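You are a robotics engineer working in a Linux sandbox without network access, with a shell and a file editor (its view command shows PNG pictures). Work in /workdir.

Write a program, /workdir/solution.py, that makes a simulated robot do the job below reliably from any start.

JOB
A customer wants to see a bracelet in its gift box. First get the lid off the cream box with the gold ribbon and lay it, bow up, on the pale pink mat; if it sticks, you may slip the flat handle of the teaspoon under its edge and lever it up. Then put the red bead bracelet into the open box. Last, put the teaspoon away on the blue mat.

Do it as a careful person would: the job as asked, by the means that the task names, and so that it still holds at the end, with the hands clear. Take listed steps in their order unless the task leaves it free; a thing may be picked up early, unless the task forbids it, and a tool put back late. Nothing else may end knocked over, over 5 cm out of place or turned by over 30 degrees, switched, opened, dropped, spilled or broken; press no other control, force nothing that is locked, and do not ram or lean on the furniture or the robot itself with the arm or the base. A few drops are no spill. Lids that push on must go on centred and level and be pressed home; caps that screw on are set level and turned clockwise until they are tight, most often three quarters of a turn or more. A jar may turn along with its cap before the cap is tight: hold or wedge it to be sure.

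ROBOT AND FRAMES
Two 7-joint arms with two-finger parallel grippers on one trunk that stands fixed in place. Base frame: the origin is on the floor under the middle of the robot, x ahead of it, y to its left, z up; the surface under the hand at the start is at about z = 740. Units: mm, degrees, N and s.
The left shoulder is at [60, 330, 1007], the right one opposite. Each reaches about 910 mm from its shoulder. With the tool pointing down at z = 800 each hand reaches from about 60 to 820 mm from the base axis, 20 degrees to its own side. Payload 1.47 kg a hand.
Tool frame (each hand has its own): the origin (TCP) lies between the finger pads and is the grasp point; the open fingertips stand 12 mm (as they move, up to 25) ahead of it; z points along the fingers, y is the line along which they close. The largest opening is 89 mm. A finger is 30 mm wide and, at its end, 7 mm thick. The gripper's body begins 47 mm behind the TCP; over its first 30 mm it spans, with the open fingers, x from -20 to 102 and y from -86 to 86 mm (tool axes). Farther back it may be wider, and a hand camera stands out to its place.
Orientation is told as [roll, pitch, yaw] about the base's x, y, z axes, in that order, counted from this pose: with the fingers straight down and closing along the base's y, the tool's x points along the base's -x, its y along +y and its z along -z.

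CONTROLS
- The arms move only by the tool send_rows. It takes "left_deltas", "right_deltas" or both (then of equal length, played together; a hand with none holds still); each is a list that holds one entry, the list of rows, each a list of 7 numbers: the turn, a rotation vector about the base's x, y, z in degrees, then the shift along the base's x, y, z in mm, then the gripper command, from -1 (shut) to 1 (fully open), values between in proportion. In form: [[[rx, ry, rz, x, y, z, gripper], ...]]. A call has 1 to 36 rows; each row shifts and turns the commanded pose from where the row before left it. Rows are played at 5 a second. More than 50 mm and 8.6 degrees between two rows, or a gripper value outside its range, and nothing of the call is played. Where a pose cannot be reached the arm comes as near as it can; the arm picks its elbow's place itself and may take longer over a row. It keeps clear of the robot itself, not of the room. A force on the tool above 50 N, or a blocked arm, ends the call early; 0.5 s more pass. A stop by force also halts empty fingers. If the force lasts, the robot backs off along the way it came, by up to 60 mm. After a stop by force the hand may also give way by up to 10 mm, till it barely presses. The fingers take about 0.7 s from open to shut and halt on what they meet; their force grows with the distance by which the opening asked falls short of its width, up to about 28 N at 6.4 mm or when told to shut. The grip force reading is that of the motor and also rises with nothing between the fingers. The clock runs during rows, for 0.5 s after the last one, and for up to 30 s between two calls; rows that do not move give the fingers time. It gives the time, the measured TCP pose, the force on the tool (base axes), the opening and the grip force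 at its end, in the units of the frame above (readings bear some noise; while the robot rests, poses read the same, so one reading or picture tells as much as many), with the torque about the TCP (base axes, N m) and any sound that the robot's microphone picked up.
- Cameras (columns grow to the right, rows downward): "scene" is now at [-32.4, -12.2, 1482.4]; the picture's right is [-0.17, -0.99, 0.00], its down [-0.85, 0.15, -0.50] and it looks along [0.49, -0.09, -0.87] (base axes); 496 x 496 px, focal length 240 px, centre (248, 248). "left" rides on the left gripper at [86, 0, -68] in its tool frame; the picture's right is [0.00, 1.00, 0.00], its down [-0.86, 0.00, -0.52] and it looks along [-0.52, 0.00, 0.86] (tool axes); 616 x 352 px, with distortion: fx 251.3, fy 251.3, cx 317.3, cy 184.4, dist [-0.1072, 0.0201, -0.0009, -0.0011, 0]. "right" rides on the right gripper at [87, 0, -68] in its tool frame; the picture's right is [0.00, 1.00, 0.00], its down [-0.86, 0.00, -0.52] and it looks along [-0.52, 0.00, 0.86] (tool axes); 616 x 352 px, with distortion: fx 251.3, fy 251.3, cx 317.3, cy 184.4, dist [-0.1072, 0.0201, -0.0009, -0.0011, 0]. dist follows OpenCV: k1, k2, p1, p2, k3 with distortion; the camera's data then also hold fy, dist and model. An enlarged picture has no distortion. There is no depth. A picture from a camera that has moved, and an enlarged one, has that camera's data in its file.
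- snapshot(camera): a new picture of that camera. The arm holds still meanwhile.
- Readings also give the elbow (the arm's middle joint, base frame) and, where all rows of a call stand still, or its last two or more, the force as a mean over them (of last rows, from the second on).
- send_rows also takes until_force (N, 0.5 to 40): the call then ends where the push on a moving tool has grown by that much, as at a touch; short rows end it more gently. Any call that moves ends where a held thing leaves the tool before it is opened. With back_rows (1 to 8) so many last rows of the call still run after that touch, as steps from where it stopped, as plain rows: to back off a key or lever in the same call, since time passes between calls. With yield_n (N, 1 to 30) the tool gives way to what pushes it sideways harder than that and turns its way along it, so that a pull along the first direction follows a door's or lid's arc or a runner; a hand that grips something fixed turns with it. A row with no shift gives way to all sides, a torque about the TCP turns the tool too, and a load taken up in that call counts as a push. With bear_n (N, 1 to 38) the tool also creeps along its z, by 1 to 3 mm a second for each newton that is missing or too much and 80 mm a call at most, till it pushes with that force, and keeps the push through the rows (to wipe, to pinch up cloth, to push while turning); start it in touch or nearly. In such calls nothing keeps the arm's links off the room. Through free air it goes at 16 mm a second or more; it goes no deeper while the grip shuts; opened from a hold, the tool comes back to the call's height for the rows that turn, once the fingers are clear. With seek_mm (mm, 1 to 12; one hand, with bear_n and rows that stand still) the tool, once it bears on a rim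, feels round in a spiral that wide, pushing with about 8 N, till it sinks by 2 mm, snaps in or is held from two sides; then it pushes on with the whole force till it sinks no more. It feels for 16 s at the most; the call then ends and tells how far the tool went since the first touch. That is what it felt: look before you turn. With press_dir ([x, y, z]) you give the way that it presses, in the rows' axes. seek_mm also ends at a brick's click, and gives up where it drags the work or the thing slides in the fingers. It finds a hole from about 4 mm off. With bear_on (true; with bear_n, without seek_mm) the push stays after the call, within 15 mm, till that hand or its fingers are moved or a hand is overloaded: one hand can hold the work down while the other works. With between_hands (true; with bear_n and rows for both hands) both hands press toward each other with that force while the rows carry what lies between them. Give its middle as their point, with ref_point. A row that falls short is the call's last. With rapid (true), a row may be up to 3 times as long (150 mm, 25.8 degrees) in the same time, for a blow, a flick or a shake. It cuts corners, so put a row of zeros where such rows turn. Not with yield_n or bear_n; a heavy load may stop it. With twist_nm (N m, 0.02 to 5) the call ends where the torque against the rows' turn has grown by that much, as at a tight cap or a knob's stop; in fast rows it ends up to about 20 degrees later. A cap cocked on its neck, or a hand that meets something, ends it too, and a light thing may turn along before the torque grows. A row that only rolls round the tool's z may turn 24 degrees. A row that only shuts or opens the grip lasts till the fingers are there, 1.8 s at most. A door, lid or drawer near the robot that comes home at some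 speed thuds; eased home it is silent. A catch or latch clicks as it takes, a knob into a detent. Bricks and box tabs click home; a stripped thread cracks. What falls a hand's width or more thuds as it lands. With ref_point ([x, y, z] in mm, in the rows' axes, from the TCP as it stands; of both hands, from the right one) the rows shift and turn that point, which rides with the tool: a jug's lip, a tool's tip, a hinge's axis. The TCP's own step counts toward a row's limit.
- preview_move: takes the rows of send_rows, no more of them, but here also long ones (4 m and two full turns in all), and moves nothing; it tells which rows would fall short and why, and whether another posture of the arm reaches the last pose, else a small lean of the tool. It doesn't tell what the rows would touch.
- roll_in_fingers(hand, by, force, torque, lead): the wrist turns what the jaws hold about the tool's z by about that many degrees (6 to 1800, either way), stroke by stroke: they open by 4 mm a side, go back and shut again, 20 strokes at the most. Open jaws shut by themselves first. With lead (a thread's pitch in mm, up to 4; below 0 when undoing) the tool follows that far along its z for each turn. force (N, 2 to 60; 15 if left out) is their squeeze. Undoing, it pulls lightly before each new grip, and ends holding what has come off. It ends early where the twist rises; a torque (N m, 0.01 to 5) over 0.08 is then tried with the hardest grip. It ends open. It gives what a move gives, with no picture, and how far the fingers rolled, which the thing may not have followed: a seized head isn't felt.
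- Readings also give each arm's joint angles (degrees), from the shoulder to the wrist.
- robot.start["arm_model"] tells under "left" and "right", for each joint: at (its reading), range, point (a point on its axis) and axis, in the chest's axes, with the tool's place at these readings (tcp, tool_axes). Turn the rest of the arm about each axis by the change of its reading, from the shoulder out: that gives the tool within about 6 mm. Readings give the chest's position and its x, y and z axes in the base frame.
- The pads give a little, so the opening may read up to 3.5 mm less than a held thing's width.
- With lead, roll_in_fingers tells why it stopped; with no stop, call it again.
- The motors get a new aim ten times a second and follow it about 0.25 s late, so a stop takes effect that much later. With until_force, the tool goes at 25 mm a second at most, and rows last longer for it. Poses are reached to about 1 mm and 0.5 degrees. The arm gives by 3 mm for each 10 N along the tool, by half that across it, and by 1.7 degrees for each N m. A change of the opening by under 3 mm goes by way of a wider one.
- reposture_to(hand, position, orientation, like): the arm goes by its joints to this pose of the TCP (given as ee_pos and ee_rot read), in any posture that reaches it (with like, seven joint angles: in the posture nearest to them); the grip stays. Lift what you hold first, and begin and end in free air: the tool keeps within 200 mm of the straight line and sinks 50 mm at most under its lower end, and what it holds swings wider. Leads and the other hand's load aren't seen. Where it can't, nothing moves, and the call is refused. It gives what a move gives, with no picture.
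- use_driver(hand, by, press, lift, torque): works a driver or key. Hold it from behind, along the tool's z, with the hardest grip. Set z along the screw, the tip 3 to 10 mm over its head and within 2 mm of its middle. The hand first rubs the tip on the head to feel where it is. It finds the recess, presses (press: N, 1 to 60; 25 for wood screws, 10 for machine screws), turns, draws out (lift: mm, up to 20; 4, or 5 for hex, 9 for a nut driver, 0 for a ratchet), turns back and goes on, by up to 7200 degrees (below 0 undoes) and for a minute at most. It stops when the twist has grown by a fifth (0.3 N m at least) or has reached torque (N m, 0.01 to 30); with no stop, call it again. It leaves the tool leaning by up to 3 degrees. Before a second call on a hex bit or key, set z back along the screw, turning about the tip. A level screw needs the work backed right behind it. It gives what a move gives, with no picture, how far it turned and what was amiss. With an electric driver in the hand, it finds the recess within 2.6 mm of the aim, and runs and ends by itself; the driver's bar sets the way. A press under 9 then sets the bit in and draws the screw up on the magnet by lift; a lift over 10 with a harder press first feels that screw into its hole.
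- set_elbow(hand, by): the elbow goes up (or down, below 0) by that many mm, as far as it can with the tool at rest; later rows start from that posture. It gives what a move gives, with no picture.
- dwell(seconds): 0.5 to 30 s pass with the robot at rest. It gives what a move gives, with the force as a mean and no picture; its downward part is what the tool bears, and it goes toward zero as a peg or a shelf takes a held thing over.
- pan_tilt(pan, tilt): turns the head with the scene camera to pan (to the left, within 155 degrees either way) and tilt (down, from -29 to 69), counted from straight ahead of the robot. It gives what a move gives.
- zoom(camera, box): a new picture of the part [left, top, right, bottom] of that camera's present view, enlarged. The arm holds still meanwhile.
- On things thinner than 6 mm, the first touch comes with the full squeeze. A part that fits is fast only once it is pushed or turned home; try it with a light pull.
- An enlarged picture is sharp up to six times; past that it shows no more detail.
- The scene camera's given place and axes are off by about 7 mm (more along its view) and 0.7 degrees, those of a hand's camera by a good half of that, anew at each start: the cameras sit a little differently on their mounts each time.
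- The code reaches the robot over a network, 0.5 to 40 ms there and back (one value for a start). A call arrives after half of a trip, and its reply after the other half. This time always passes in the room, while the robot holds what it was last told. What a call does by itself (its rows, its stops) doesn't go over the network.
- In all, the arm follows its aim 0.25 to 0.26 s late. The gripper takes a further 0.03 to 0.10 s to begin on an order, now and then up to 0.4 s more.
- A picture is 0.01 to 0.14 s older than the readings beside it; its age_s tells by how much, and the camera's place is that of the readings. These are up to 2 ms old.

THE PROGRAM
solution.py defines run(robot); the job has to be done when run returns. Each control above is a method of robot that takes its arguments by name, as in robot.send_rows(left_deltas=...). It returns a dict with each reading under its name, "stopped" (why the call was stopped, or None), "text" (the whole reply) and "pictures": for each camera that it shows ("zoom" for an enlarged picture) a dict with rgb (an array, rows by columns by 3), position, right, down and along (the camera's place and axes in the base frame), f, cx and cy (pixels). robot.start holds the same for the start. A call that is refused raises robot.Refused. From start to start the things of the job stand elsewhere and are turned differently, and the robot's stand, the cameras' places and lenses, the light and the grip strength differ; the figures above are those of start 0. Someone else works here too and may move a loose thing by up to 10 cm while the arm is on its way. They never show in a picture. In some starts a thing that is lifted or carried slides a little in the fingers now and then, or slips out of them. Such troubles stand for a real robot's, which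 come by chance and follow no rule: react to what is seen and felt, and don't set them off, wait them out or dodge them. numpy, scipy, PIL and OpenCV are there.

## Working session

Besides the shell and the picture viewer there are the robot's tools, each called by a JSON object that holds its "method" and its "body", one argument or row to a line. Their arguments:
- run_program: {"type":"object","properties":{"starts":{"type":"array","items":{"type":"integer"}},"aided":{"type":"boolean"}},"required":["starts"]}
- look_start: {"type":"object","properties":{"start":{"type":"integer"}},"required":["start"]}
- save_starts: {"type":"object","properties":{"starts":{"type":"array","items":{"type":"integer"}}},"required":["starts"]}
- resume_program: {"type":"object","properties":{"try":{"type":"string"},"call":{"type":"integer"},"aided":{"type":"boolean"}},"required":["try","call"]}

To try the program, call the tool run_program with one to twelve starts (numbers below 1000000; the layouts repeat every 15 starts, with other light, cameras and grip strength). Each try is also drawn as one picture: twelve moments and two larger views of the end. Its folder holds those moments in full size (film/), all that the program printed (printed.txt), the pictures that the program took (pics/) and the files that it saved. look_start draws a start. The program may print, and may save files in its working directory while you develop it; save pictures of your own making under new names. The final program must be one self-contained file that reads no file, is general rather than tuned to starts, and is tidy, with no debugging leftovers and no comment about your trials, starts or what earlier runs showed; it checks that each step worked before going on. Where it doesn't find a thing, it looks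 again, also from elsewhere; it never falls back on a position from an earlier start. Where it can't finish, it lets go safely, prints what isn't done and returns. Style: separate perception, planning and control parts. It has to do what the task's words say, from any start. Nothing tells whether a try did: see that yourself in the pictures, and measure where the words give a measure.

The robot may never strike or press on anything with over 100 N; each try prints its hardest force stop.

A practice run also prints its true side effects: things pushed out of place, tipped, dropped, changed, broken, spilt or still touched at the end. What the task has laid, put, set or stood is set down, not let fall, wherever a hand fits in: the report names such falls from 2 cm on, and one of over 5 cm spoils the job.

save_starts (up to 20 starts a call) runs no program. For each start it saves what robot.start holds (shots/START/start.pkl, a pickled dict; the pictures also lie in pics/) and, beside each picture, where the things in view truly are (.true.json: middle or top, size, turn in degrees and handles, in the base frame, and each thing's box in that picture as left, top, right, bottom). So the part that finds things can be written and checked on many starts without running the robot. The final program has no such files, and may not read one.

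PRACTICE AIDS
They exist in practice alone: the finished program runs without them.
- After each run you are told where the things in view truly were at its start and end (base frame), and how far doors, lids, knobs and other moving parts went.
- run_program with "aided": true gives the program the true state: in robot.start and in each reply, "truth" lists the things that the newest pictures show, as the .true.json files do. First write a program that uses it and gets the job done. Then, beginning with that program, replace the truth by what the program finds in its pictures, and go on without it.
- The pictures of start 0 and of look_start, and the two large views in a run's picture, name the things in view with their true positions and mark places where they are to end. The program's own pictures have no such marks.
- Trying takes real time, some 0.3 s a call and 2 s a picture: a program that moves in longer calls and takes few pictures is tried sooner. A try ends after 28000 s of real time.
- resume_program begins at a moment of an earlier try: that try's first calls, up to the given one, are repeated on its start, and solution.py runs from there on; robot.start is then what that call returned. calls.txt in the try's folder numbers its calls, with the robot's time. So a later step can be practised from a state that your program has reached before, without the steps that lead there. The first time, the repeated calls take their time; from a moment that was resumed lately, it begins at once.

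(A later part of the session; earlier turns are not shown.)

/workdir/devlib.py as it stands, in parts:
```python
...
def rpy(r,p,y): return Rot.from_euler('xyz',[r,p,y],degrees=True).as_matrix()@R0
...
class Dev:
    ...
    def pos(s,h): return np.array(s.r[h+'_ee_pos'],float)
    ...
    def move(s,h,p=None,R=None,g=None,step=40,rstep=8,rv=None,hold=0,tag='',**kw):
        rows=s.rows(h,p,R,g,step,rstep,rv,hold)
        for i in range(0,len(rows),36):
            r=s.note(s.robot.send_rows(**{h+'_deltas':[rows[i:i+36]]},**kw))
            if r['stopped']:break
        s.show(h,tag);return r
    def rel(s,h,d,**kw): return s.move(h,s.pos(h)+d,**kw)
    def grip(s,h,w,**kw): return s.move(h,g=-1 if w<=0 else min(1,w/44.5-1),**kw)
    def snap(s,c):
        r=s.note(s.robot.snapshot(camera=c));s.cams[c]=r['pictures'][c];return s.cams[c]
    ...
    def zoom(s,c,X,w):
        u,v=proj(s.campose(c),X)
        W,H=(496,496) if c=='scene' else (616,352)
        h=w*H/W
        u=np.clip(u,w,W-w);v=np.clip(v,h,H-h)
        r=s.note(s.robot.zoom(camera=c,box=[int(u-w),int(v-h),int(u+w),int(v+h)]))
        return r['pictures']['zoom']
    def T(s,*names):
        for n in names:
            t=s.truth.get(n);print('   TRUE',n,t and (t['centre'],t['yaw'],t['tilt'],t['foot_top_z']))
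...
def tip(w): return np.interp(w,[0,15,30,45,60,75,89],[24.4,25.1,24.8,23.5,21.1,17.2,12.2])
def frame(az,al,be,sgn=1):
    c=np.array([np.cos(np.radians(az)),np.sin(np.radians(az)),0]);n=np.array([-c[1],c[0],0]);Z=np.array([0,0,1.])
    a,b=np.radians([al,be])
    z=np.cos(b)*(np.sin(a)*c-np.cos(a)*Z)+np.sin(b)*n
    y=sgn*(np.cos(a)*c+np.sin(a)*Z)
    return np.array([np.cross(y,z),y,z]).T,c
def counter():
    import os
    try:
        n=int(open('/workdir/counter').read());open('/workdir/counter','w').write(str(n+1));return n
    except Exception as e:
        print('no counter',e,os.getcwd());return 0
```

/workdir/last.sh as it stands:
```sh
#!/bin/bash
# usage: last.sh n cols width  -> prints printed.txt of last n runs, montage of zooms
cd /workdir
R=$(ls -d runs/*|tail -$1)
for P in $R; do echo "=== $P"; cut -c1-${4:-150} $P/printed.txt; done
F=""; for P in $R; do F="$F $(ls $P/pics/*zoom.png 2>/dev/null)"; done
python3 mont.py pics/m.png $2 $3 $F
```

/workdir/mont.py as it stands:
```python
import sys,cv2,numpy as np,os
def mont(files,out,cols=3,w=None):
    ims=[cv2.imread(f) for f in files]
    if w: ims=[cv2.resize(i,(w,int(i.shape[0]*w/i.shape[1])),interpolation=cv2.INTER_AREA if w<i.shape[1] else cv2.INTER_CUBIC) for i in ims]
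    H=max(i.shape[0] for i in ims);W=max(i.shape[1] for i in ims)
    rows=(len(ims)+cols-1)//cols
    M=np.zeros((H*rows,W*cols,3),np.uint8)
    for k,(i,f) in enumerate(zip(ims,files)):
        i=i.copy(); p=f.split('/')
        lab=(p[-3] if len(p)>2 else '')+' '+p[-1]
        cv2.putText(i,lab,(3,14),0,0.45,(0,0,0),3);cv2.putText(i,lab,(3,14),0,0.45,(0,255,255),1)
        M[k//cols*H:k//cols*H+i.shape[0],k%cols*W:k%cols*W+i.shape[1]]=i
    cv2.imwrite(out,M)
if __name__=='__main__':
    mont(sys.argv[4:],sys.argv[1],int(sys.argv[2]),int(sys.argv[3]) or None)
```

View /workdir/pics/m.png

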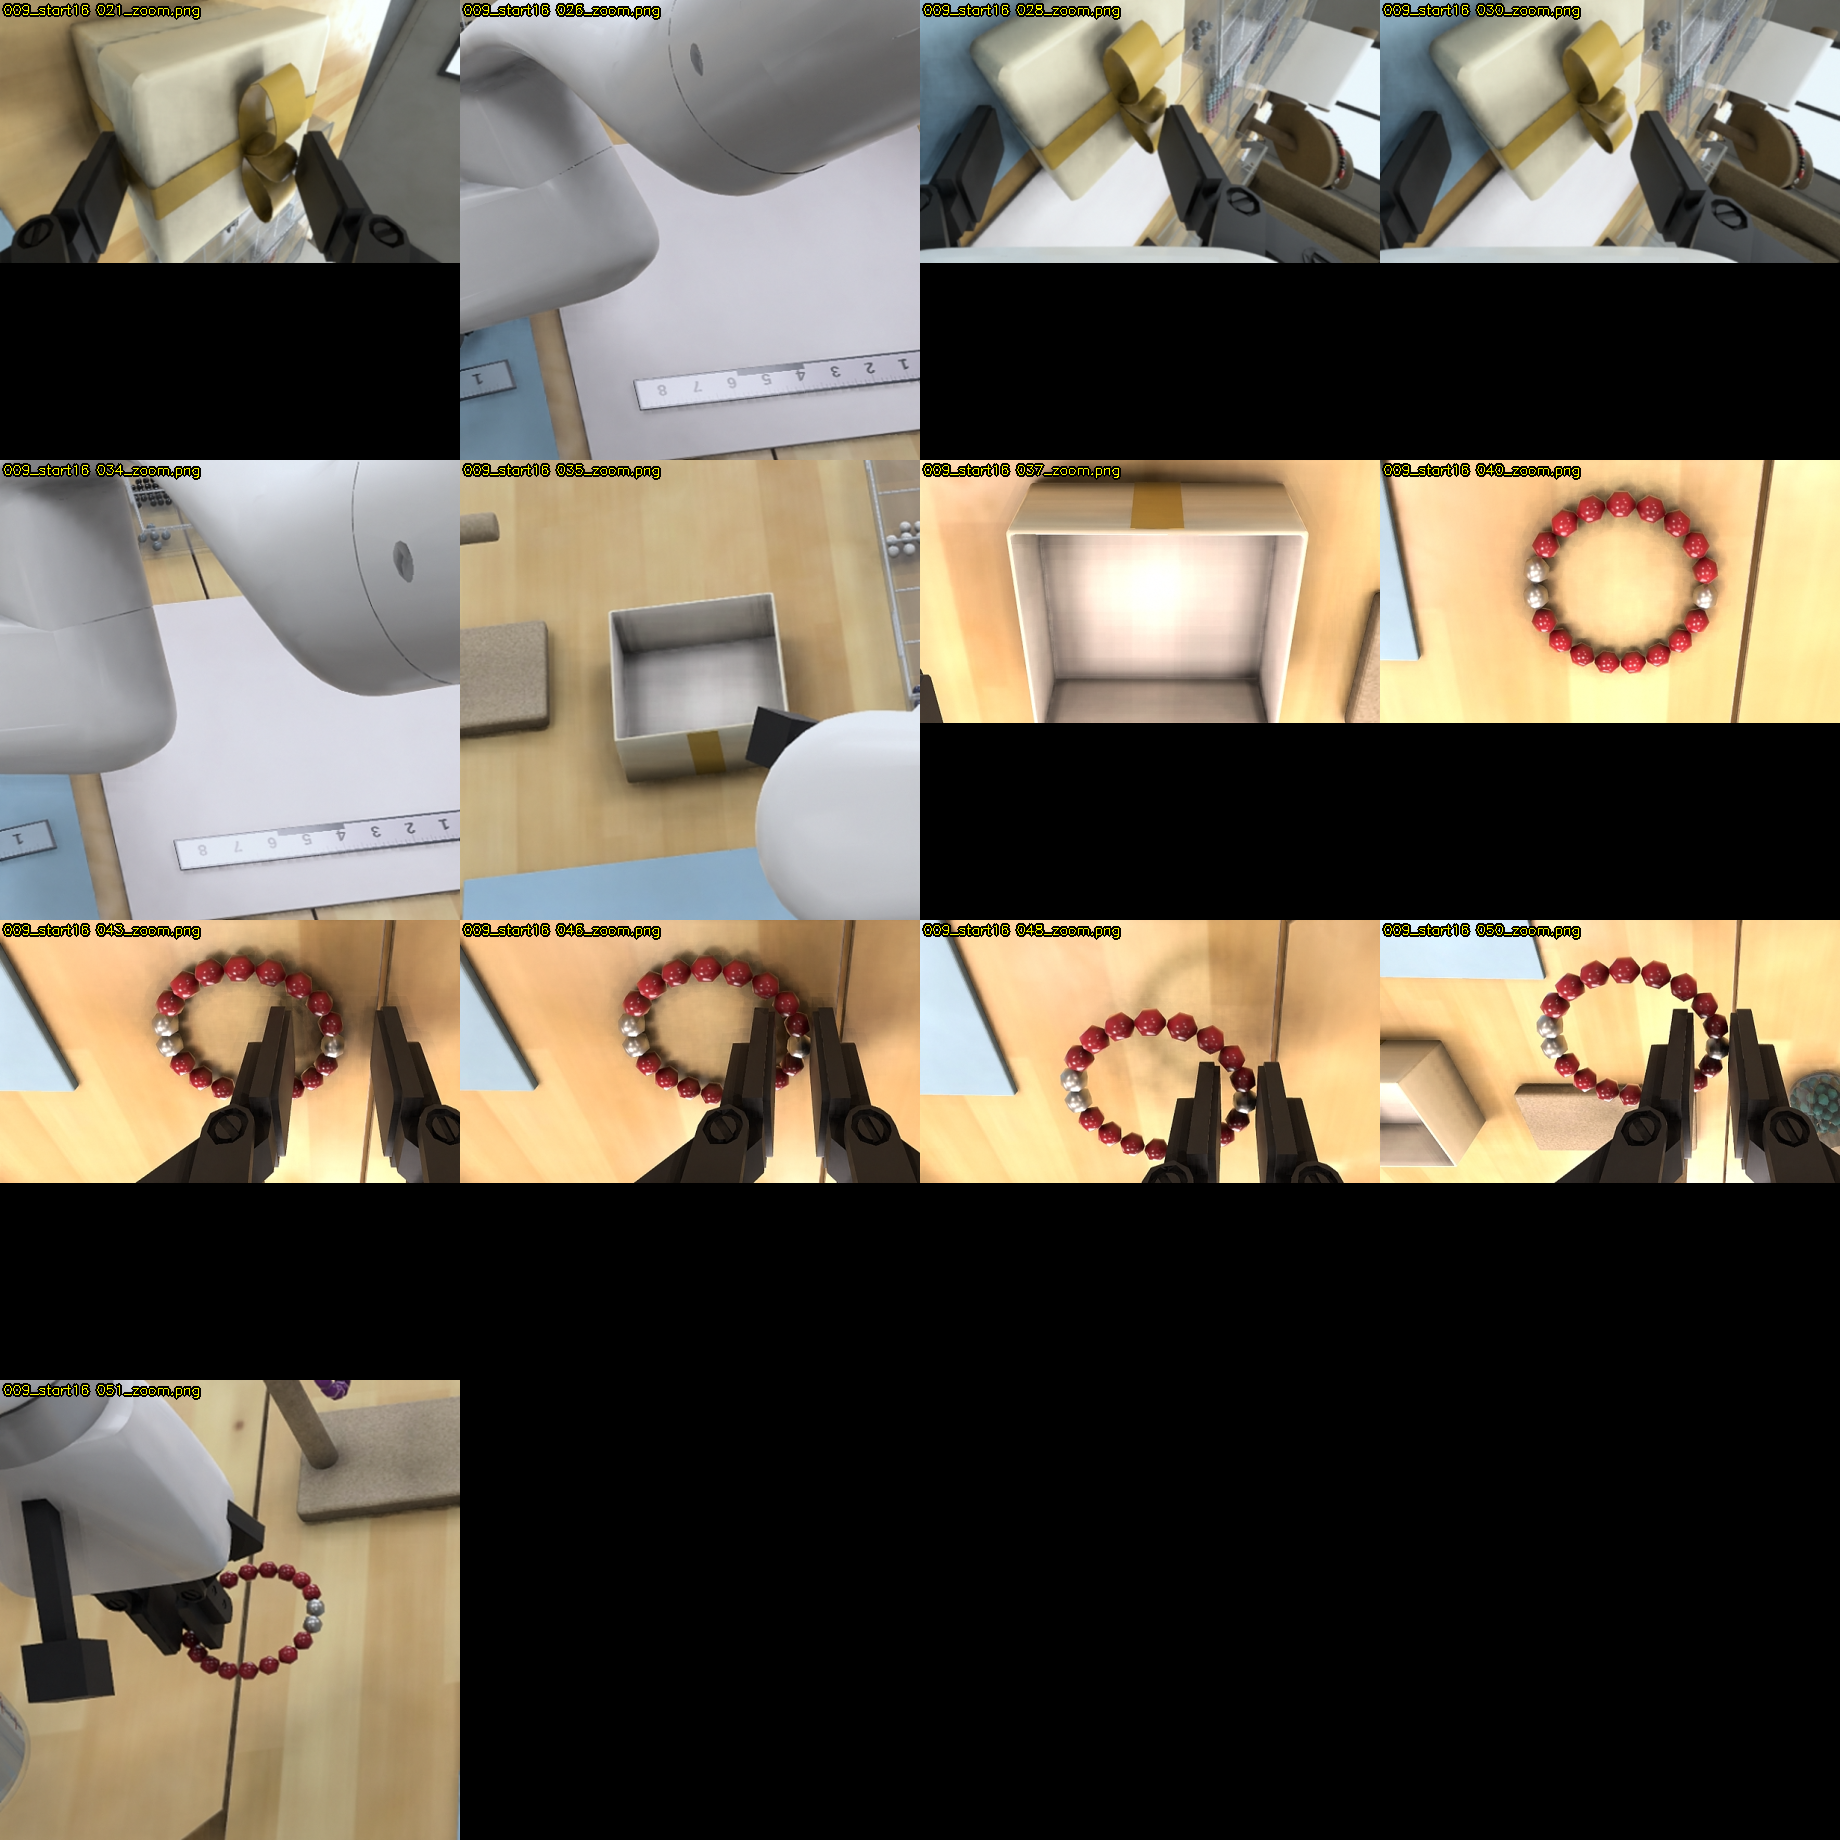

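```bash
cd /workdir; cat > exp.py <<'EOF'
def run(robot):
    d=Dev(robot)
    k=counter()
    al,dep,short=[(40,4,10),(38,4,10),(40,6,10),(40,4,4.5)][k%4]
    B=np.array(d.truth['box lid']['centre'])
    d.move('left',[B[0]-220,B[1]+350,1000],rpy(0,0,60))
    R,c=frame(0,al,0);a=np.radians(al)
    yh=np.array([np.cos(a),np.sin(a)]);zh=np.array([np.sin(a),-np.cos(a)])
    N=np.array([-54.5,-29]);far=np.array([5.5,19])@yh+4;w=far-N@yh
    t=yh*(far-w/2)+zh*(N@zh+dep-tip(w))
    P=np.array([B[0],B[1],785])+c*t[0]+[0,0,t[1]]
    print('CASE',al,dep,short,w,P)
    z=R[:,2]
    d.move('right',P-z*90,R,g=1);d.move('right',P-z*25,R);d.move('right',P-z*25,R);d.move('right',P,R,step=5);d.move('right',P,R,step=5)
    d.grip('right',w-short)
    def see():
        d.zoom('right',d.pos('right'),200);d.T('box lid','gift box')
    see()
    d.rel('right',[0,0,38],step=5);see()
    d.rel('right',[-110,0,0],step=20);see()
    P1=d.pos('right')
    R2,c=frame(-50,al,0)
    for i in range(2):
        d.move('right',[B[0]-190,B[1]-330,810],R2,step=25,rstep=5);see()
        d.move('right',P1,R,step=25,rstep=5);see()
EOF
cat devlib.py exp.py > solution.py; echo 0 > counter
```

```text
(no output)
```

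{"method": "run_program", "body": {
  "starts": [2,3,6,7],
  "aided": true
}}

```text
start 2: the program ran to its end; ended at 27 s after 20 calls; force stops 0; side effects: gift box lid is still touched; picture: runs/010_start2/film.png
truly, at the start (base frame, mm): box lid middle [790.0, 0.0, 782.0], turned 90.0 degrees; pink bead mat middle [588.0, -398.0, 742.0], turned 89.0 degrees; red stock bracelet middle [605.0, 228.0, 744.0], turned -107.0 degrees; gift box middle [790.0, 0.0, 761.0], turned 90.0 degrees; bead spoon middle [466.0, 212.0, 747.0], turned 23.0 degrees; blue bead mat middle [558.0, -32.0, 742.0], turned 89.0 degrees; long ruler middle [520.0, -31.0, 745.0], turned 95.0 degrees; spring bead stopper middle [596.0, -127.0, 749.0], turned 45.0 degrees; short ruler middle [500.0, -385.0, 745.0], turned 88.0 degrees; spring bead stopper middle [637.0, -74.0, 749.0], turned 80.0 degrees; measuring jug middle [660.0, 440.0, 812.0], turned 30.0 degrees; purple bracelet middle [830.0, 195.0, 852.0], turned 90.0 degrees
truly, at the end (base frame, mm): box lid middle [678.0, 1.0, 820.0], turned 90.0 degrees; pink bead mat middle [588.0, -398.0, 742.0], turned 89.0 degrees; red stock bracelet middle [605.0, 228.0, 744.0], turned -107.0 degrees; gift box middle [790.0, 0.0, 761.0], turned 90.0 degrees; bead spoon middle [466.0, 212.0, 747.0], turned 23.0 degrees; blue bead mat middle [558.0, -32.0, 742.0], turned 89.0 degrees; spring bead stopper middle [637.0, -74.0, 749.0], turned 80.0 degrees; long ruler middle [520.0, -31.0, 745.0], turned 95.0 degrees; spring bead stopper middle [596.0, -127.0, 749.0], turned 45.0 degrees; measuring jug middle [660.0, 440.0, 812.0], turned 30.0 degrees; bracelet arm middle [830.0, 170.0, 810.0], turned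 90.0 degrees; purple bracelet middle [830.0, 195.0, 852.0], turned 90.0 degrees; teal jar cap middle [800.0, 350.0, 809.0], turned 90.0 degrees; white bead middle [905.0, -130.0, 748.0], turned 38.0 degrees; white bead middle [906.0, -141.0, 748.0], turned 1.0 degrees; white bead middle [905.0, -150.0, 748.0], turned 149.0 degrees
truly, parts that move: cleaner lid turns from 0 (shut) to 100 (open) degrees: -0 at the start, -0 to -0 on the way, -0 at the end; far bead box lid turns from 0 (shut) to 115 (open) degrees: -0 at the start, -0 to -0 on the way, -0 at the end; rear top drawer slides from 0 (shut) to 305 (open) mm: 0 at the start, 0 to 0 on the way, 0 at the end
.4, 0.4, 0.6] M [-0.01, 0.03, -0.02] w 88.9 gf 0.0 q [ 63.  65. -46.  81.  43.  17. -79.] []
 right t 7.0 [744.2, -0.6, 806.8] [40.0, 0.0, -90.0] F [0.3, -0.4, 0.6] M [-0.01, 0.0, -0.05] w 88.9 gf 0.0 q [ 63.  65. -46.  81.  43.  17. -79.] []
 right t 8.5 [761.4, 0.0, 788.5] [40.0, 0.0, -90.0] F [-0.4, -0.4, 0.4] M [0.02, 0.02, 0.0] w 88.9 gf 0.2 q [ 59.  69. -45.  75.  43.  17. -78.] []
 right t 9.2 [760.1, 0.3, 789.7] [40.0, 0.0, -89.9] F [0.7, 0.2, 0.3] M [-0.02, -0.01, 0.0] w 88.9 gf 0.0 q [ 60.  69. -45.  76.  43.  17. -78.] []
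 right t 10.1 [760.1, 0.3, 789.9] [40.0, 0.0, -89.9] F [0.4, 0.4, 0.8] M [0.02, 0.01, -0.03] w 81.4 gf 24.9 q [ 60.  69. -45.  76.  43.  17. -78.] []
   TRUE box lid ([790.0, 0.0, 782.0], 90.0, 0, [756.0, 808.0])
   TRUE gift box ([790.0, 0.0, 761.0], 90.0, 0, [740.0, 782.0])
 right t 12.2 [760.9, 0.5, 828.2] [40.0, 0.0, -89.9] F [0.1, -0.5, 0.2] M [-0.02, 0.03, -0.02] w 81.4 gf 24.9 q [ 61.  66. -48.  76.  43.  21. -79.] []
   TRUE box lid ([791.0, 1.0, 820.0], 90.0, 0, [794.0, 846.0])
   TRUE gift box ([790.0, 0.0, 761.0], 90.0, 0, [740.0, 782.0])
 right t 14.0 [649.7, 0.7, 828.1] [40.0, 0.0, -90.0] F [0.4, -0.9, -0.9] M [0.03, 0.02, 0.02] w 81.4 gf 25.0 q [ 80.  53. -50. 105.  46.  10. -80.] []
   TRUE box lid ([680.0, 1.0, 820.0], 90.0, 0, [794.0, 846.0])
   TRUE gift box ([790.0, 0.0, 761.0], 90.0, 0, [740.0, 782.0])
 right t 17.5 [599.5, -330.6, 811.0] [40.2, 0.0, -140.2] F [-0.4, -0.8, -0.7] M [0.0, 0.0, 0.02] w 81.4 gf 24.7 q [ 80.  62. -69. 127.  52.  19. -57.] []
   TRUE box lid ([619.0, -354.0, 803.0], 40.0, 0, [777.0, 829.0])
   TRUE gift box ([790.0, 0.0, 761.0], 90.0, 0, [740.0, 782.0])
 right t 20.8 [651.4, 2.4, 827.5] [39.8, 0.6, -89.5] F [-0.3, 0.1, -0.6] M [-0.05, -0.02, -0.03] w 80.9 gf 24.2 q [ 78.  53. -49. 104.  46.   9. -81.] []
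   TRUE box lid ([680.0, 3.0, 819.0], 90.0, 6, [787.0, 851.0])
   TRUE gift box ([790.0, 0.0, 761.0], 90.0, 0, [740.0, 782.0])
 right t 24.1 [599.0, -330.9, 809.8] [40.1, -0.3, -140.0] F [0.5, 0.9, -1.4] M [0.0, -0.01, 0.0] w 80.9 gf 23.6 q [ 80.  62. -69. 127.  52.  19. -57.] []
   TRUE box lid ([617.0, -353.0, 802.0], 40.0, 5, [770.0, 833.0])
   TRUE gift box ([790.0, 0.0, 761.0], 90.0, 0, [740.0, 782.0])
 right t 27.5 [649.6, 1.0, 827.9] [40.0, 0.1, -90.2] F [-0.8, 0.3, -0.6] M [-0.04, 0.03, 0.0] w 80.9 gf 24.0 q [ 80.  54. -51. 104.  47.  10. -81.] []
   TRUE box lid ([678.0, 1.0, 820.0], 90.0, 5, [789.0, 851.0])
   TRUE gift box ([790.0, 0.0, 761.0], 90.0, 0, [740.0, 782.0])

start 3: the program ran to its end; ended at 25 s after 20 calls; force stops 0; side effects: box lid was let fall 4 cm into its place; picture: runs/010_start3/film.png
truly, at the start (base frame, mm): box lid middle [790.0, 50.0, 782.0], turned 90.0 degrees; pink bead mat middle [588.0, -348.0, 742.0], turned 89.0 degrees; red stock bracelet middle [716.0, 266.0, 744.0], turned -22.0 degrees; gift box middle [790.0, 50.0, 761.0], turned 90.0 degrees; bead spoon middle [476.0, 260.0, 747.0], turned 29.0 degrees; blue bead mat middle [558.0, 18.0, 742.0], turned 89.0 degrees; spring bead stopper middle [596.0, -77.0, 749.0], turned 45.0 degrees; long ruler middle [520.0, 19.0, 745.0], turned 95.0 degrees; short ruler middle [500.0, -335.0, 745.0], turned 88.0 degrees; spring bead stopper middle [637.0, -24.0, 749.0], turned 80.0 degrees; measuring jug middle [660.0, 490.0, 812.0], turned 30.0 degrees
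truly, at the end (base frame, mm): box lid middle [666.0, -121.0, 769.0], turned 71.0 degrees; pink bead mat middle [588.0, -348.0, 742.0], turned 88.0 degrees; red stock bracelet middle [716.0, 266.0, 744.0], turned -22.0 degrees; gift box middle [790.0, 51.0, 761.0], turned 90.0 degrees; bead spoon middle [476.0, 260.0, 747.0], turned 29.0 degrees; blue bead mat middle [558.0, 18.0, 742.0], turned 89.0 degrees; spring bead stopper middle [637.0, -24.0, 749.0], turned 80.0 degrees; long ruler middle [520.0, 19.0, 745.0], turned 95.0 degrees; spring bead stopper middle [596.0, -77.0, 749.0], turned 45.0 degrees; navy blue bead middle [767.0, -80.0, 748.0], turned 22.0 degrees; navy blue bead middle [777.0, -81.0, 748.0], turned -20.0 degrees; navy blue bead middle [767.0, -91.0, 748.0], turned 138.0 degrees; navy blue bead middle [777.0, -91.0, 748.0], turned -68.0 degrees; navy blue bead middle [767.0, -100.0, 748.0], turned -62.0 degrees; navy blue bead middle [777.0, -101.0, 748.0], turned -55.0 degrees; navy blue bead middle [788.0, -91.0, 748.0], turned -70.0 degrees
truly, parts that move: cleaner lid turns from 0 (shut) to 100 (open) degrees: -0 at the start, -0 to -0 on the way, -0 at the end; far bead box lid turns from 0 (shut) to 115 (open) degrees: -0 at the start, -0 to -0 on the way, -0 at the end; rear top drawer slides from 0 (shut) to 305 (open) mm: 0 at the start, 0 to 0 on the way, 0 at the end
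40.2, -0.1, -89.7] F [-1.3, 0.5, 0.5] M [0.02, 0.02, -0.02] w 88.9 gf 0.1 q [ 64.  70. -49.  72.  38.  22. -69.] []
 right t 8.9 [760.0, 49.7, 792.6] [39.8, 0.0, -90.2] F [-0.2, 0.4, 0.5] M [-0.02, 0.03, 0.01] w 88.9 gf 0.2 q [ 60.  74. -48.  65.  38.  24. -67.] []
 right t 9.6 [759.7, 49.7, 790.0] [39.8, 0.0, -90.2] F [-0.2, 0.5, 0.6] M [-0.02, -0.04, 0.03] w 88.9 gf 0.1 q [ 60.  74. -48.  65.  38.  24. -67.] []
 right t 10.5 [759.2, 49.5, 790.0] [40.3, 0.4, -90.2] F [0.1, 0.7, 0.7] M [0.02, 0.0, -0.04] w 81.9 gf 12.2 q [ 60.  74. -48.  66.  38.  22. -67.] []
   TRUE box lid ([790.0, 51.0, 782.0], 90.0, 0, [756.0, 808.0])
   TRUE gift box ([790.0, 50.0, 761.0], 90.0, 0, [740.0, 782.0])
 right t 12.6 [759.6, 48.8, 828.7] [40.2, 0.3, -90.2] F [0.5, -0.3, 0.0] M [0.01, 0.0, -0.02] w 81.9 gf 12.0 q [ 62.  70. -50.  67.  38.  26. -69.] []
   TRUE box lid ([790.0, 51.0, 820.0], 90.0, 0, [794.0, 847.0])
   TRUE gift box ([790.0, 51.0, 761.0], 90.0, 0, [740.0, 782.0])
 right t 14.5 [650.1, 47.4, 827.5] [40.2, 0.3, -90.2] F [-1.0, 0.5, 0.0] M [-0.02, 0.03, 0.01] w 81.9 gf 12.1 q [ 82.  58. -53.  98.  41.  15. -71.] []
   TRUE box lid ([680.0, 49.0, 819.0], 90.0, 0, [793.0, 846.0])
   TRUE gift box ([790.0, 51.0, 761.0], 90.0, 0, [740.0, 782.0])
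 right t 17.8 [598.6, -279.0, 810.6] [39.9, 0.1, -140.0] F [-0.2, 0.2, -0.5] M [-0.01, 0.0, 0.01] w 81.2 gf 12.0 q [ 86.  64. -70. 125.  47.  24. -48.] []
   TRUE box lid ([619.0, -301.0, 802.0], 40.0, 3, [773.0, 830.0])
   TRUE gift box ([790.0, 51.0, 761.0], 90.0, 0, [740.0, 782.0])
 right t 21.2 [648.9, 47.1, 828.3] [40.2, -0.1, -90.0] F [0.1, 0.7, 0.4] M [0.02, 0.01, -0.01] w 80.7 gf 10.9 q [ 82.  58. -52.  98.  40.  14. -70.] []
   TRUE box lid ([678.0, 49.0, 819.0], 90.0, 6, [788.0, 851.0])
   TRUE gift box ([790.0, 51.0, 761.0], 90.0, 0, [740.0, 782.0])
 right t 23.4 [626.1, -118.7, 818.8] [39.8, -0.2, -115.2] F [0.7, 0.2, -0.4] M [-0.01, 0.04, 0.02] w 75.8 gf 0.0 q [ 88.  59. -64. 116.  44.  18. -57.] ['stopped in row 9 (right hand): the held thing left the tool; the commanded pose is now the measured one']
   TRUE box lid ([666.0, -121.0, 769.0], 71.0, 3, [740.0, 799.0])
   TRUE gift box ([790.0, 51.0, 761.0], 90.0, 0, [740.0, 782.0])
 right t 25.4 [649.7, 50.7, 827.8] [40.0, 0.1, -89.8] F [-0.2, 0.4, -0.6] M [-0.05, -0.01, -0.02] w 75.8 gf 0.0 q [ 81.  58. -53.  97.  41.  15. -71.] []
   TRUE box lid ([666.0, -121.0, 769.0], 71.0, 3, [740.0, 799.0])
   TRUE gift box ([790.0, 51.0, 761.0], 90.0, 0, [740.0, 782.0])

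start 6: the program ran to its end; ended at 29 s after 20 calls; force stops 0; side effects: gift box lid is still touched; picture: runs/010_start6/film.png
truly, at the start (base frame, mm): box lid middle [790.0, 100.0, 782.0], turned 90.0 degrees; pink bead mat middle [588.0, -298.0, 742.0], turned 89.0 degrees; red stock bracelet middle [680.0, 310.0, 744.0], turned 90.0 degrees; gift box middle [790.0, 100.0, 761.0], turned 90.0 degrees; bead spoon middle [505.0, 307.0, 747.0], turned -160.0 degrees; blue bead mat middle [558.0, 68.0, 742.0], turned 89.0 degrees; spring bead stopper middle [596.0, -27.0, 749.0], turned 45.0 degrees; long ruler middle [520.0, 69.0, 745.0], turned 95.0 degrees; spring bead stopper middle [637.0, 26.0, 749.0], turned 80.0 degrees; short ruler middle [500.0, -285.0, 745.0], turned 88.0 degrees
truly, at the end (base frame, mm): box lid middle [680.0, 100.0, 818.0], turned 90.0 degrees; pink bead mat middle [588.0, -298.0, 742.0], turned 89.0 degrees; red stock bracelet middle [680.0, 310.0, 744.0], turned 90.0 degrees; gift box middle [790.0, 100.0, 761.0], turned 90.0 degrees; bead spoon middle [505.0, 307.0, 747.0], turned -160.0 degrees; blue bead mat middle [558.0, 68.0, 742.0], turned 89.0 degrees; spring bead stopper middle [637.0, 26.0, 749.0], turned 80.0 degrees; long ruler middle [520.0, 69.0, 745.0], turned 95.0 degrees; spring bead stopper middle [596.0, -27.0, 749.0], turned 45.0 degrees; measuring jug middle [660.0, 540.0, 812.0], turned 30.0 degrees; bracelet arm middle [830.0, 270.0, 810.0], turned 90.0 degrees; purple bracelet middle [830.0, 295.0, 852.0], turned 90.0 degrees; teal jar cap middle [800.0, 450.0, 809.0], turned 90.0 degrees; grey bead middle [768.0, -168.0, 748.0], turned -142.0 degrees; grey bead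 middle [777.0, -167.0, 748.0], turned -77.0 degrees; grey bead middle [767.0, -178.0, 748.0], turned 124.0 degrees
truly, parts that move: cleaner lid turns from 0 (shut) to 100 (open) degrees: -0 at the start, -0 to -0 on the way, -0 at the end; far bead box lid turns from 0 (shut) to 115 (open) degrees: -0 at the start, -0 to -0 on the way, -0 at the end; rear top drawer slides from 0 (shut) to 305 (open) mm: 0 at the start, 0 to 0 on the way, 0 at the end
.7 gf 0.0 q [ 44.  63. -16.  61. -24.  27. -30.] []
 right t 7.4 [743.3, 100.9, 810.0] [40.2, 0.0, -90.0] F [0.7, -0.3, 0.0] M [0.0, 0.02, 0.01] w 88.7 gf 0.1 q [ 44.  64. -16.  60. -24.  28. -30.] []
 right t 9.2 [760.2, 101.4, 790.7] [40.1, 0.4, -90.0] F [-0.6, 0.7, -0.6] M [-0.06, 0.01, 0.03] w 88.7 gf 0.1 q [ 42.  71. -14.  50. -23.  30. -32.] []
 right t 9.9 [758.9, 99.3, 790.3] [40.0, -0.2, -90.0] F [0.2, 0.1, -0.1] M [-0.03, -0.01, -0.02] w 88.7 gf 0.1 q [ 42.  70. -15.  51. -23.  30. -32.] []
 right t 10.9 [759.0, 99.4, 791.2] [40.0, -0.2, -90.0] F [1.0, -0.6, 0.9] M [0.01, -0.01, -0.02] w 81.0 gf 24.8 q [ 42.  70. -15.  51. -23.  30. -32.] []
   TRUE box lid ([790.0, 100.0, 782.0], 90.0, 0, [756.0, 808.0])
   TRUE gift box ([790.0, 100.0, 761.0], 90.0, 0, [740.0, 782.0])
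 right t 13.1 [758.6, 99.3, 829.2] [40.0, -0.1, -90.0] F [-1.1, 0.4, -0.3] M [0.02, 0.04, 0.0] w 81.0 gf 25.2 q [ 42.  66. -14.  53. -23.  32. -34.] []
   TRUE box lid ([790.0, 100.0, 820.0], 90.0, 0, [794.0, 846.0])
   TRUE gift box ([790.0, 100.0, 761.0], 90.0, 0, [740.0, 782.0])
 right t 15.0 [649.7, 99.1, 827.6] [40.0, -0.2, -90.0] F [-0.1, 0.9, -0.2] M [-0.01, -0.01, 0.02] w 81.0 gf 25.5 q [ 58.  47. -25.  88. -29.  20. -19.] []
   TRUE box lid ([681.0, 100.0, 818.0], 90.0, 0, [792.0, 844.0])
   TRUE gift box ([790.0, 100.0, 761.0], 90.0, 0, [740.0, 782.0])
 right t 18.4 [598.0, -229.0, 810.7] [40.0, 0.1, -139.8] F [0.1, -0.5, -0.9] M [0.0, 0.04, 0.01] w 81.0 gf 25.3 q [ 68.  35. -50. 123. -30.  25.  12.] []
   TRUE box lid ([619.0, -252.0, 801.0], 40.0, 0, [775.0, 827.0])
   TRUE gift box ([790.0, 100.0, 761.0], 90.0, 0, [740.0, 782.0])
 right t 21.8 [651.0, 97.2, 826.7] [40.0, -0.1, -90.1] F [0.7, 0.7, -0.5] M [0.02, 0.04, -0.02] w 81.0 gf 25.5 q [ 58.  47. -24.  89. -30.  20. -18.] []
   TRUE box lid ([682.0, 98.0, 817.0], 90.0, 0, [791.0, 843.0])
   TRUE gift box ([790.0, 100.0, 761.0], 90.0, 0, [740.0, 782.0])
 right t 25.1 [600.5, -229.5, 811.5] [40.1, 0.1, -140.1] F [0.9, 0.5, -0.4] M [0.0, 0.04, -0.01] w 81.0 gf 25.5 q [ 67.  35. -50. 122. -30.  26.  12.] []
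   TRUE box lid ([621.0, -253.0, 802.0], 40.0, 0, [776.0, 828.0])
   TRUE gift box ([790.0, 100.0, 761.0], 90.0, 0, [740.0, 782.0])
 right t 28.5 [648.9, 99.4, 827.9] [39.7, -0.1, -90.0] F [-0.2, 0.0, -0.2] M [0.01, 0.01, -0.04] w 81.0 gf 25.6 q [ 58.  47. -24.  89. -30.  20. -19.] []
   TRUE box lid ([680.0, 100.0, 818.0], 90.0, 0, [792.0, 845.0])
   TRUE gift box ([790.0, 100.0, 761.0], 90.0, 0, [740.0, 782.0])

start 7: the program ran to its end; ended at 29 s after 20 calls; force stops 0; side effects: box lid was let fall 3 cm into its place; picture: runs/010_start7/film.png
truly, at the start (base frame, mm): box lid middle [740.0, 100.0, 782.0], turned 90.0 degrees; pink bead mat middle [538.0, -298.0, 742.0], turned 88.0 degrees; red stock bracelet middle [645.0, 329.0, 744.0], turned 101.0 degrees; gift box middle [740.0, 100.0, 761.0], turned 90.0 degrees; bead spoon middle [394.0, 329.0, 747.0], turned 140.0 degrees; blue bead mat middle [508.0, 68.0, 742.0], turned 89.0 degrees; spring bead stopper middle [546.0, -27.0, 749.0], turned 45.0 degrees; short ruler middle [450.0, -286.0, 745.0], turned 88.0 degrees; long ruler middle [470.0, 68.0, 745.0], turned 95.0 degrees; spring bead stopper middle [587.0, 26.0, 749.0], turned 80.0 degrees; measuring jug middle [610.0, 540.0, 812.0], turned 30.0 degrees; purple bracelet middle [780.0, 295.0, 852.0], turned 90.0 degrees; teal jar cap middle [750.0, 450.0, 809.0], turned 90.0 degrees; bracelet arm middle [780.0, 270.0, 810.0], turned 90.0 degrees; teal bead jar middle [750.0, 450.0, 776.0], turned 90.0 degrees; far bead box lid middle [829.0, -110.0, 778.0], turned to -0.0 degrees (shut 0.0, open 115.0)
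truly, at the end (base frame, mm): box lid middle [670.0, 108.0, 792.0], turned 80.0 degrees; pink bead mat middle [538.0, -298.0, 742.0], turned 88.0 degrees; red stock bracelet middle [645.0, 329.0, 744.0], turned 101.0 degrees; gift box middle [740.0, 100.0, 761.0], turned 90.0 degrees; bead spoon middle [394.0, 329.0, 747.0], turned 140.0 degrees; blue bead mat middle [508.0, 68.0, 742.0], turned 89.0 degrees; spring bead stopper middle [587.0, 26.0, 749.0], turned 80.0 degrees; spring bead stopper middle [546.0, -27.0, 749.0], turned 45.0 degrees; long ruler middle [470.0, 68.0, 745.0], turned 95.0 degrees; navy blue bead middle [717.0, -41.0, 748.0], turned 138.0 degrees; navy blue bead middle [727.0, -41.0, 748.0], turned -68.0 degrees; navy blue bead middle [717.0, -51.0, 748.0], turned -62.0 degrees; navy blue bead middle [727.0, -51.0, 748.0], turned -55.0 degrees; navy blue bead middle [717.0, -61.0, 748.0], turned -102.0 degrees; navy blue bead middle [738.0, -51.0, 748.0], turned 129.0 degrees; navy blue bead middle [737.0, -61.0, 748.0], turned 61.0 degrees
truly, parts that move: far bead box lid turns from 0 (shut) to 115 (open) degrees: -0 at the start, -0 to -0 on the way, -0 at the end; cleaner lid turns from 0 (shut) to 100 (open) degrees: -0 at the start, -0 to -0 on the way, -0 at the end; rear top drawer slides from 0 (shut) to 305 (open) mm: 0 at the start, 0 to 0 on the way, 0 at the end; near bead box lid turns from 0 (shut) to 115 (open) degrees: -0 at the start, -0 to -0 on the way, -0 at the end
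.0, 0.6, 0.0] M [-0.02, -0.01, -0.04] w 88.9 gf 0.0 q [ 55.  57. -26.  76. -12.  22. -34.] []
 right t 10.0 [710.9, 101.0, 789.3] [38.1, 0.1, -90.0] F [0.4, 0.3, 0.3] M [0.02, -0.01, 0.0] w 88.9 gf 0.0 q [ 53.  62. -25.  70. -12.  23. -34.] []
 right t 10.7 [710.9, 100.8, 789.4] [38.2, 0.1, -90.0] F [-0.2, -0.2, -0.7] M [-0.03, -0.02, 0.03] w 88.9 gf 0.0 q [ 53.  62. -25.  70. -12.  23. -34.] []
 right t 11.8 [710.8, 99.8, 790.3] [38.1, -0.2, -90.0] F [-0.8, -0.2, 0.7] M [-0.02, -0.02, 0.0] w 81.6 gf 25.4 q [ 53.  62. -25.  70. -12.  23. -34.] []
   TRUE box lid ([741.0, 100.0, 782.0], 90.0, 0, [756.0, 808.0])
   TRUE gift box ([740.0, 100.0, 761.0], 90.0, 0, [740.0, 782.0])
 right t 14.0 [710.9, 99.2, 828.2] [38.1, -0.3, -90.0] F [0.8, -0.2, -1.2] M [-0.03, 0.0, 0.02] w 81.6 gf 25.5 q [ 53.  57. -24.  71. -12.  26. -36.] []
   TRUE box lid ([741.0, 99.0, 820.0], 90.0, 0, [794.0, 846.0])
   TRUE gift box ([740.0, 100.0, 761.0], 90.0, 0, [740.0, 782.0])
 right t 15.8 [615.9, 102.6, 829.3] [38.2, 0.1, -89.6] F [-1.2, 0.8, 0.2] M [-0.07, -0.04, -0.07] w 70.6 gf 0.0 q [ 69.  46. -33.  96. -16.  18. -27.] ['stopped in row 6 (right hand): the held thing left the tool; the commanded pose is now the measured one']
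   TRUE box lid ([670.0, 108.0, 792.0], 80.0, 28, [740.0, 844.0])
   TRUE gift box ([740.0, 100.0, 761.0], 90.0, 0, [740.0, 782.0])
 right t 19.1 [551.0, -231.9, 809.3] [37.8, -0.1, -140.0] F [0.3, 1.1, 0.6] M [0.0, 0.02, -0.01] w 70.6 gf 0.1 q [ 84.  36. -63. 133. -15.  21.   2.] []
   TRUE box lid ([670.0, 108.0, 792.0], 80.0, 28, [740.0, 844.0])
   TRUE gift box ([740.0, 100.0, 761.0], 90.0, 0, [740.0, 782.0])
 right t 22.5 [613.9, 102.0, 830.3] [38.0, 0.0, -90.4] F [1.0, 0.2, 0.7] M [0.0, -0.02, -0.02] w 70.6 gf 0.0 q [ 69.  45. -33.  96. -17.  19. -25.] []
   TRUE box lid ([670.0, 108.0, 792.0], 80.0, 28, [740.0, 844.0])
   TRUE gift box ([740.0, 100.0, 761.0], 90.0, 0, [740.0, 782.0])
 right t 25.8 [551.4, -231.0, 809.0] [38.1, 0.0, -139.7] F [-0.1, 0.1, -0.2] M [-0.01, -0.02, -0.01] w 70.6 gf 0.0 q [ 84.  37. -63. 133. -14.  20.   1.] []
   TRUE box lid ([670.0, 108.0, 792.0], 80.0, 28, [740.0, 844.0])
   TRUE gift box ([740.0, 100.0, 761.0], 90.0, 0, [740.0, 782.0])
 right t 29.4 [613.9, 102.6, 829.9] [37.8, -0.2, -90.0] F [0.4, -0.6, 0.2] M [-0.03, 0.02, 0.01] w 70.6 gf 0.0 q [ 68.  45. -32.  95. -18.  19. -25.] []
   TRUE box lid ([670.0, 108.0, 792.0], 80.0, 28, [740.0, 844.0])
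   TRUE gift box ([740.0, 100.0, 761.0], 90.0, 0, [740.0, 782.0])
```

```bash
cd /workdir; ./last.sh 4 7 270 1000 | cut -c1-260 | grep -E "===|CASE|TRUE box|counter|gf [1-9]|stopped|reach" | sed 's/M \[[^]]*\]//; s/F \[[^]]*\]//' > /tmp/o.txt; wc /tmp/o.txt
```

```text
  59  888 4932 /tmp/o.txt
```

```bash
cd /workdir; cat > reach.py <<'EOF'
from devlib import *
def need(h,p,z):
    S=np.array([60,330 if h=='left' else -330,1007.])
    v=p-246.8*z-S;a=v@z;rho=np.linalg.norm(v-a*z)
    return np.hypot(rho-76,a)
for B in [(690,50),(740,50),(740,100),(790,0),(790,50),(790,100),(760,0)]:
  for h in ['left','right']:
    print(B,h)
    sg=1 if h=='left' else -1
    for psi in (0,10,20):
        row=[]
        for be in (0,20,30,40,50,60):
            R,c=frame(8+sg*psi,0,-sg*be);z=R[:,2]
            t=np.array([*B,787+15*np.sin(np.radians(be))])
            row.append(max(need(h,t-25*z+[0,0,dz],z) for dz in(0,40)))
        print('  psi',psi,np.round(row))
EOF
python3 reach.py
```

```text
(690, 50) left
  psi 0 [620. 574. 556. 541. 533. 530.]
  psi 10 [620. 560. 536. 516. 503. 496.]
  psi 20 [620. 549. 519. 494. 478. 469.]
(690, 50) right
  psi 0 [666. 633. 621. 611. 607. 607.]
  psi 10 [666. 618. 599. 583. 574. 570.]
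  psi 20 [666. 605. 579. 558. 545. 537.]
(740, 50) left
  psi 0 [666. 622. 604. 590. 582. 579.]
  psi 10 [666. 608. 584. 564. 552. 545.]
  psi 20 [666. 596. 566. 543. 527. 517.]
(740, 50) right
  psi 0 [709. 679. 667. 659. 655. 656.]
  psi 10 [709. 664. 645. 631. 622. 618.]
  psi 20 [709. 650. 625. 605. 592. 584.]
(740, 100) left
  psi 0 [648. 610. 595. 584. 578. 576.]
  psi 10 [648. 595. 574. 556. 546. 540.]
  psi 20 [648. 583. 555. 533. 518. 510.]
(740, 100) right
  psi 0 [734. 699. 686. 675. 669. 668.]
  psi 10 [734. 685. 664. 648. 637. 631.]
  psi 20 [734. 672. 645. 624. 609. 600.]
(790, 0) left
  psi 0 [731. 684. 665. 649. 640. 635.]
  psi 10 [731. 671. 645. 625. 611. 603.]
  psi 20 [731. 659. 629. 604. 587. 576.]
(790, 0) right
  psi 0 [731. 708. 701. 695. 694. 696.]
  psi 10 [731. 693. 678. 666. 659. 657.]
  psi 20 [731. 678. 657. 639. 628. 621.]
(790, 50) left
  psi 0 [712. 670. 653. 640. 632. 629.]
  psi 10 [712. 656. 632. 613. 601. 594.]
  psi 20 [712. 644. 615. 591. 575. 566.]
(790, 50) right
  psi 0 [753. 725. 715. 707. 704. 704.]
  psi 10 [753. 710. 692. 678. 670. 666.]
  psi 20 [753. 696. 672. 653. 640. 632.]
(790, 100) left
  psi 0 [695. 659. 644. 633. 627. 626.]
  psi 10 [695. 644. 623. 606. 595. 590.]
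  psi 20 [695. 631. 604. 582. 568. 559.]
(790, 100) right
  psi 0 [777. 744. 732. 722. 717. 716.]
  psi 10 [777. 729. 710. 694. 684. 679.]
  psi 20 [777. 716. 691. 670. 655. 647.]
(760, 0) left
  psi 0 [704. 656. 636. 620. 610. 606.]
  psi 10 [704. 642. 617. 596. 582. 573.]
  psi 20 [704. 631. 600. 576. 558. 548.]
(760, 0) right
  psi 0 [704. 680. 672. 666. 664. 667.]
  psi 10 [704. 664. 649. 637. 630. 628.]
  psi 20 [704. 650. 628. 610. 598. 592.]
```

```bash
cd /workdir; cat > exp.py <<'EOF'
def run(robot):
    d=Dev(robot)
    B=np.array(d.truth['box lid']['centre'])
    psi,be=15,38
    d.move('right',[300,-420,1080],rpy(0,0,0))
    R,c=frame(8+psi,0,-be,-1);z=R[:,2];f=np.array([z[0],z[1],0]);f/=np.linalg.norm(f)
    T=np.array([B[0],B[1],786+15*np.sin(np.radians(be))])+9*f
    P=T-25*z
    d.move('left',[B[0]-200,B[1]+60,980],rv=[0,0,100],g=48/44.5-1)
    d.move('left',P+[-50,0,110],R)
    d.move('left',P+[0,0,50],R);d.zoom('left',B,150);d.zoom('scene',B+[0,70,50],42)
    d.move('left',P,R,step=8);d.move('left',P,R,step=8);d.zoom('left',B,150);d.zoom('scene',B+[0,70,50],42)
    d.grip('left',26);d.grip('left',0)
    def see():
        d.zoom('left',d.pos('left'),200);d.T('box lid','gift box')
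        t=d.truth['box lid'];print('   REL',d.R('left').T@(t['centre']-d.pos('left')),t['tilt'])
    see()
    d.rel('left',[0,0,40],step=5);see()
    d.rel('left',[-125,0,0],step=20);see()
    P1=d.pos('left')
    for i in range(2):
        d.move('left',[B[0]-195,B[1]-290,830],frame(40,0,-be,-1)[0],step=25,rstep=5);see()
        if i==0: d.snap('scene')
        d.move('left',P1,R,step=25,rstep=5);see()
EOF
cat devlib.py exp.py > solution.py; echo 0 > counter
```

```text
(no output)
```

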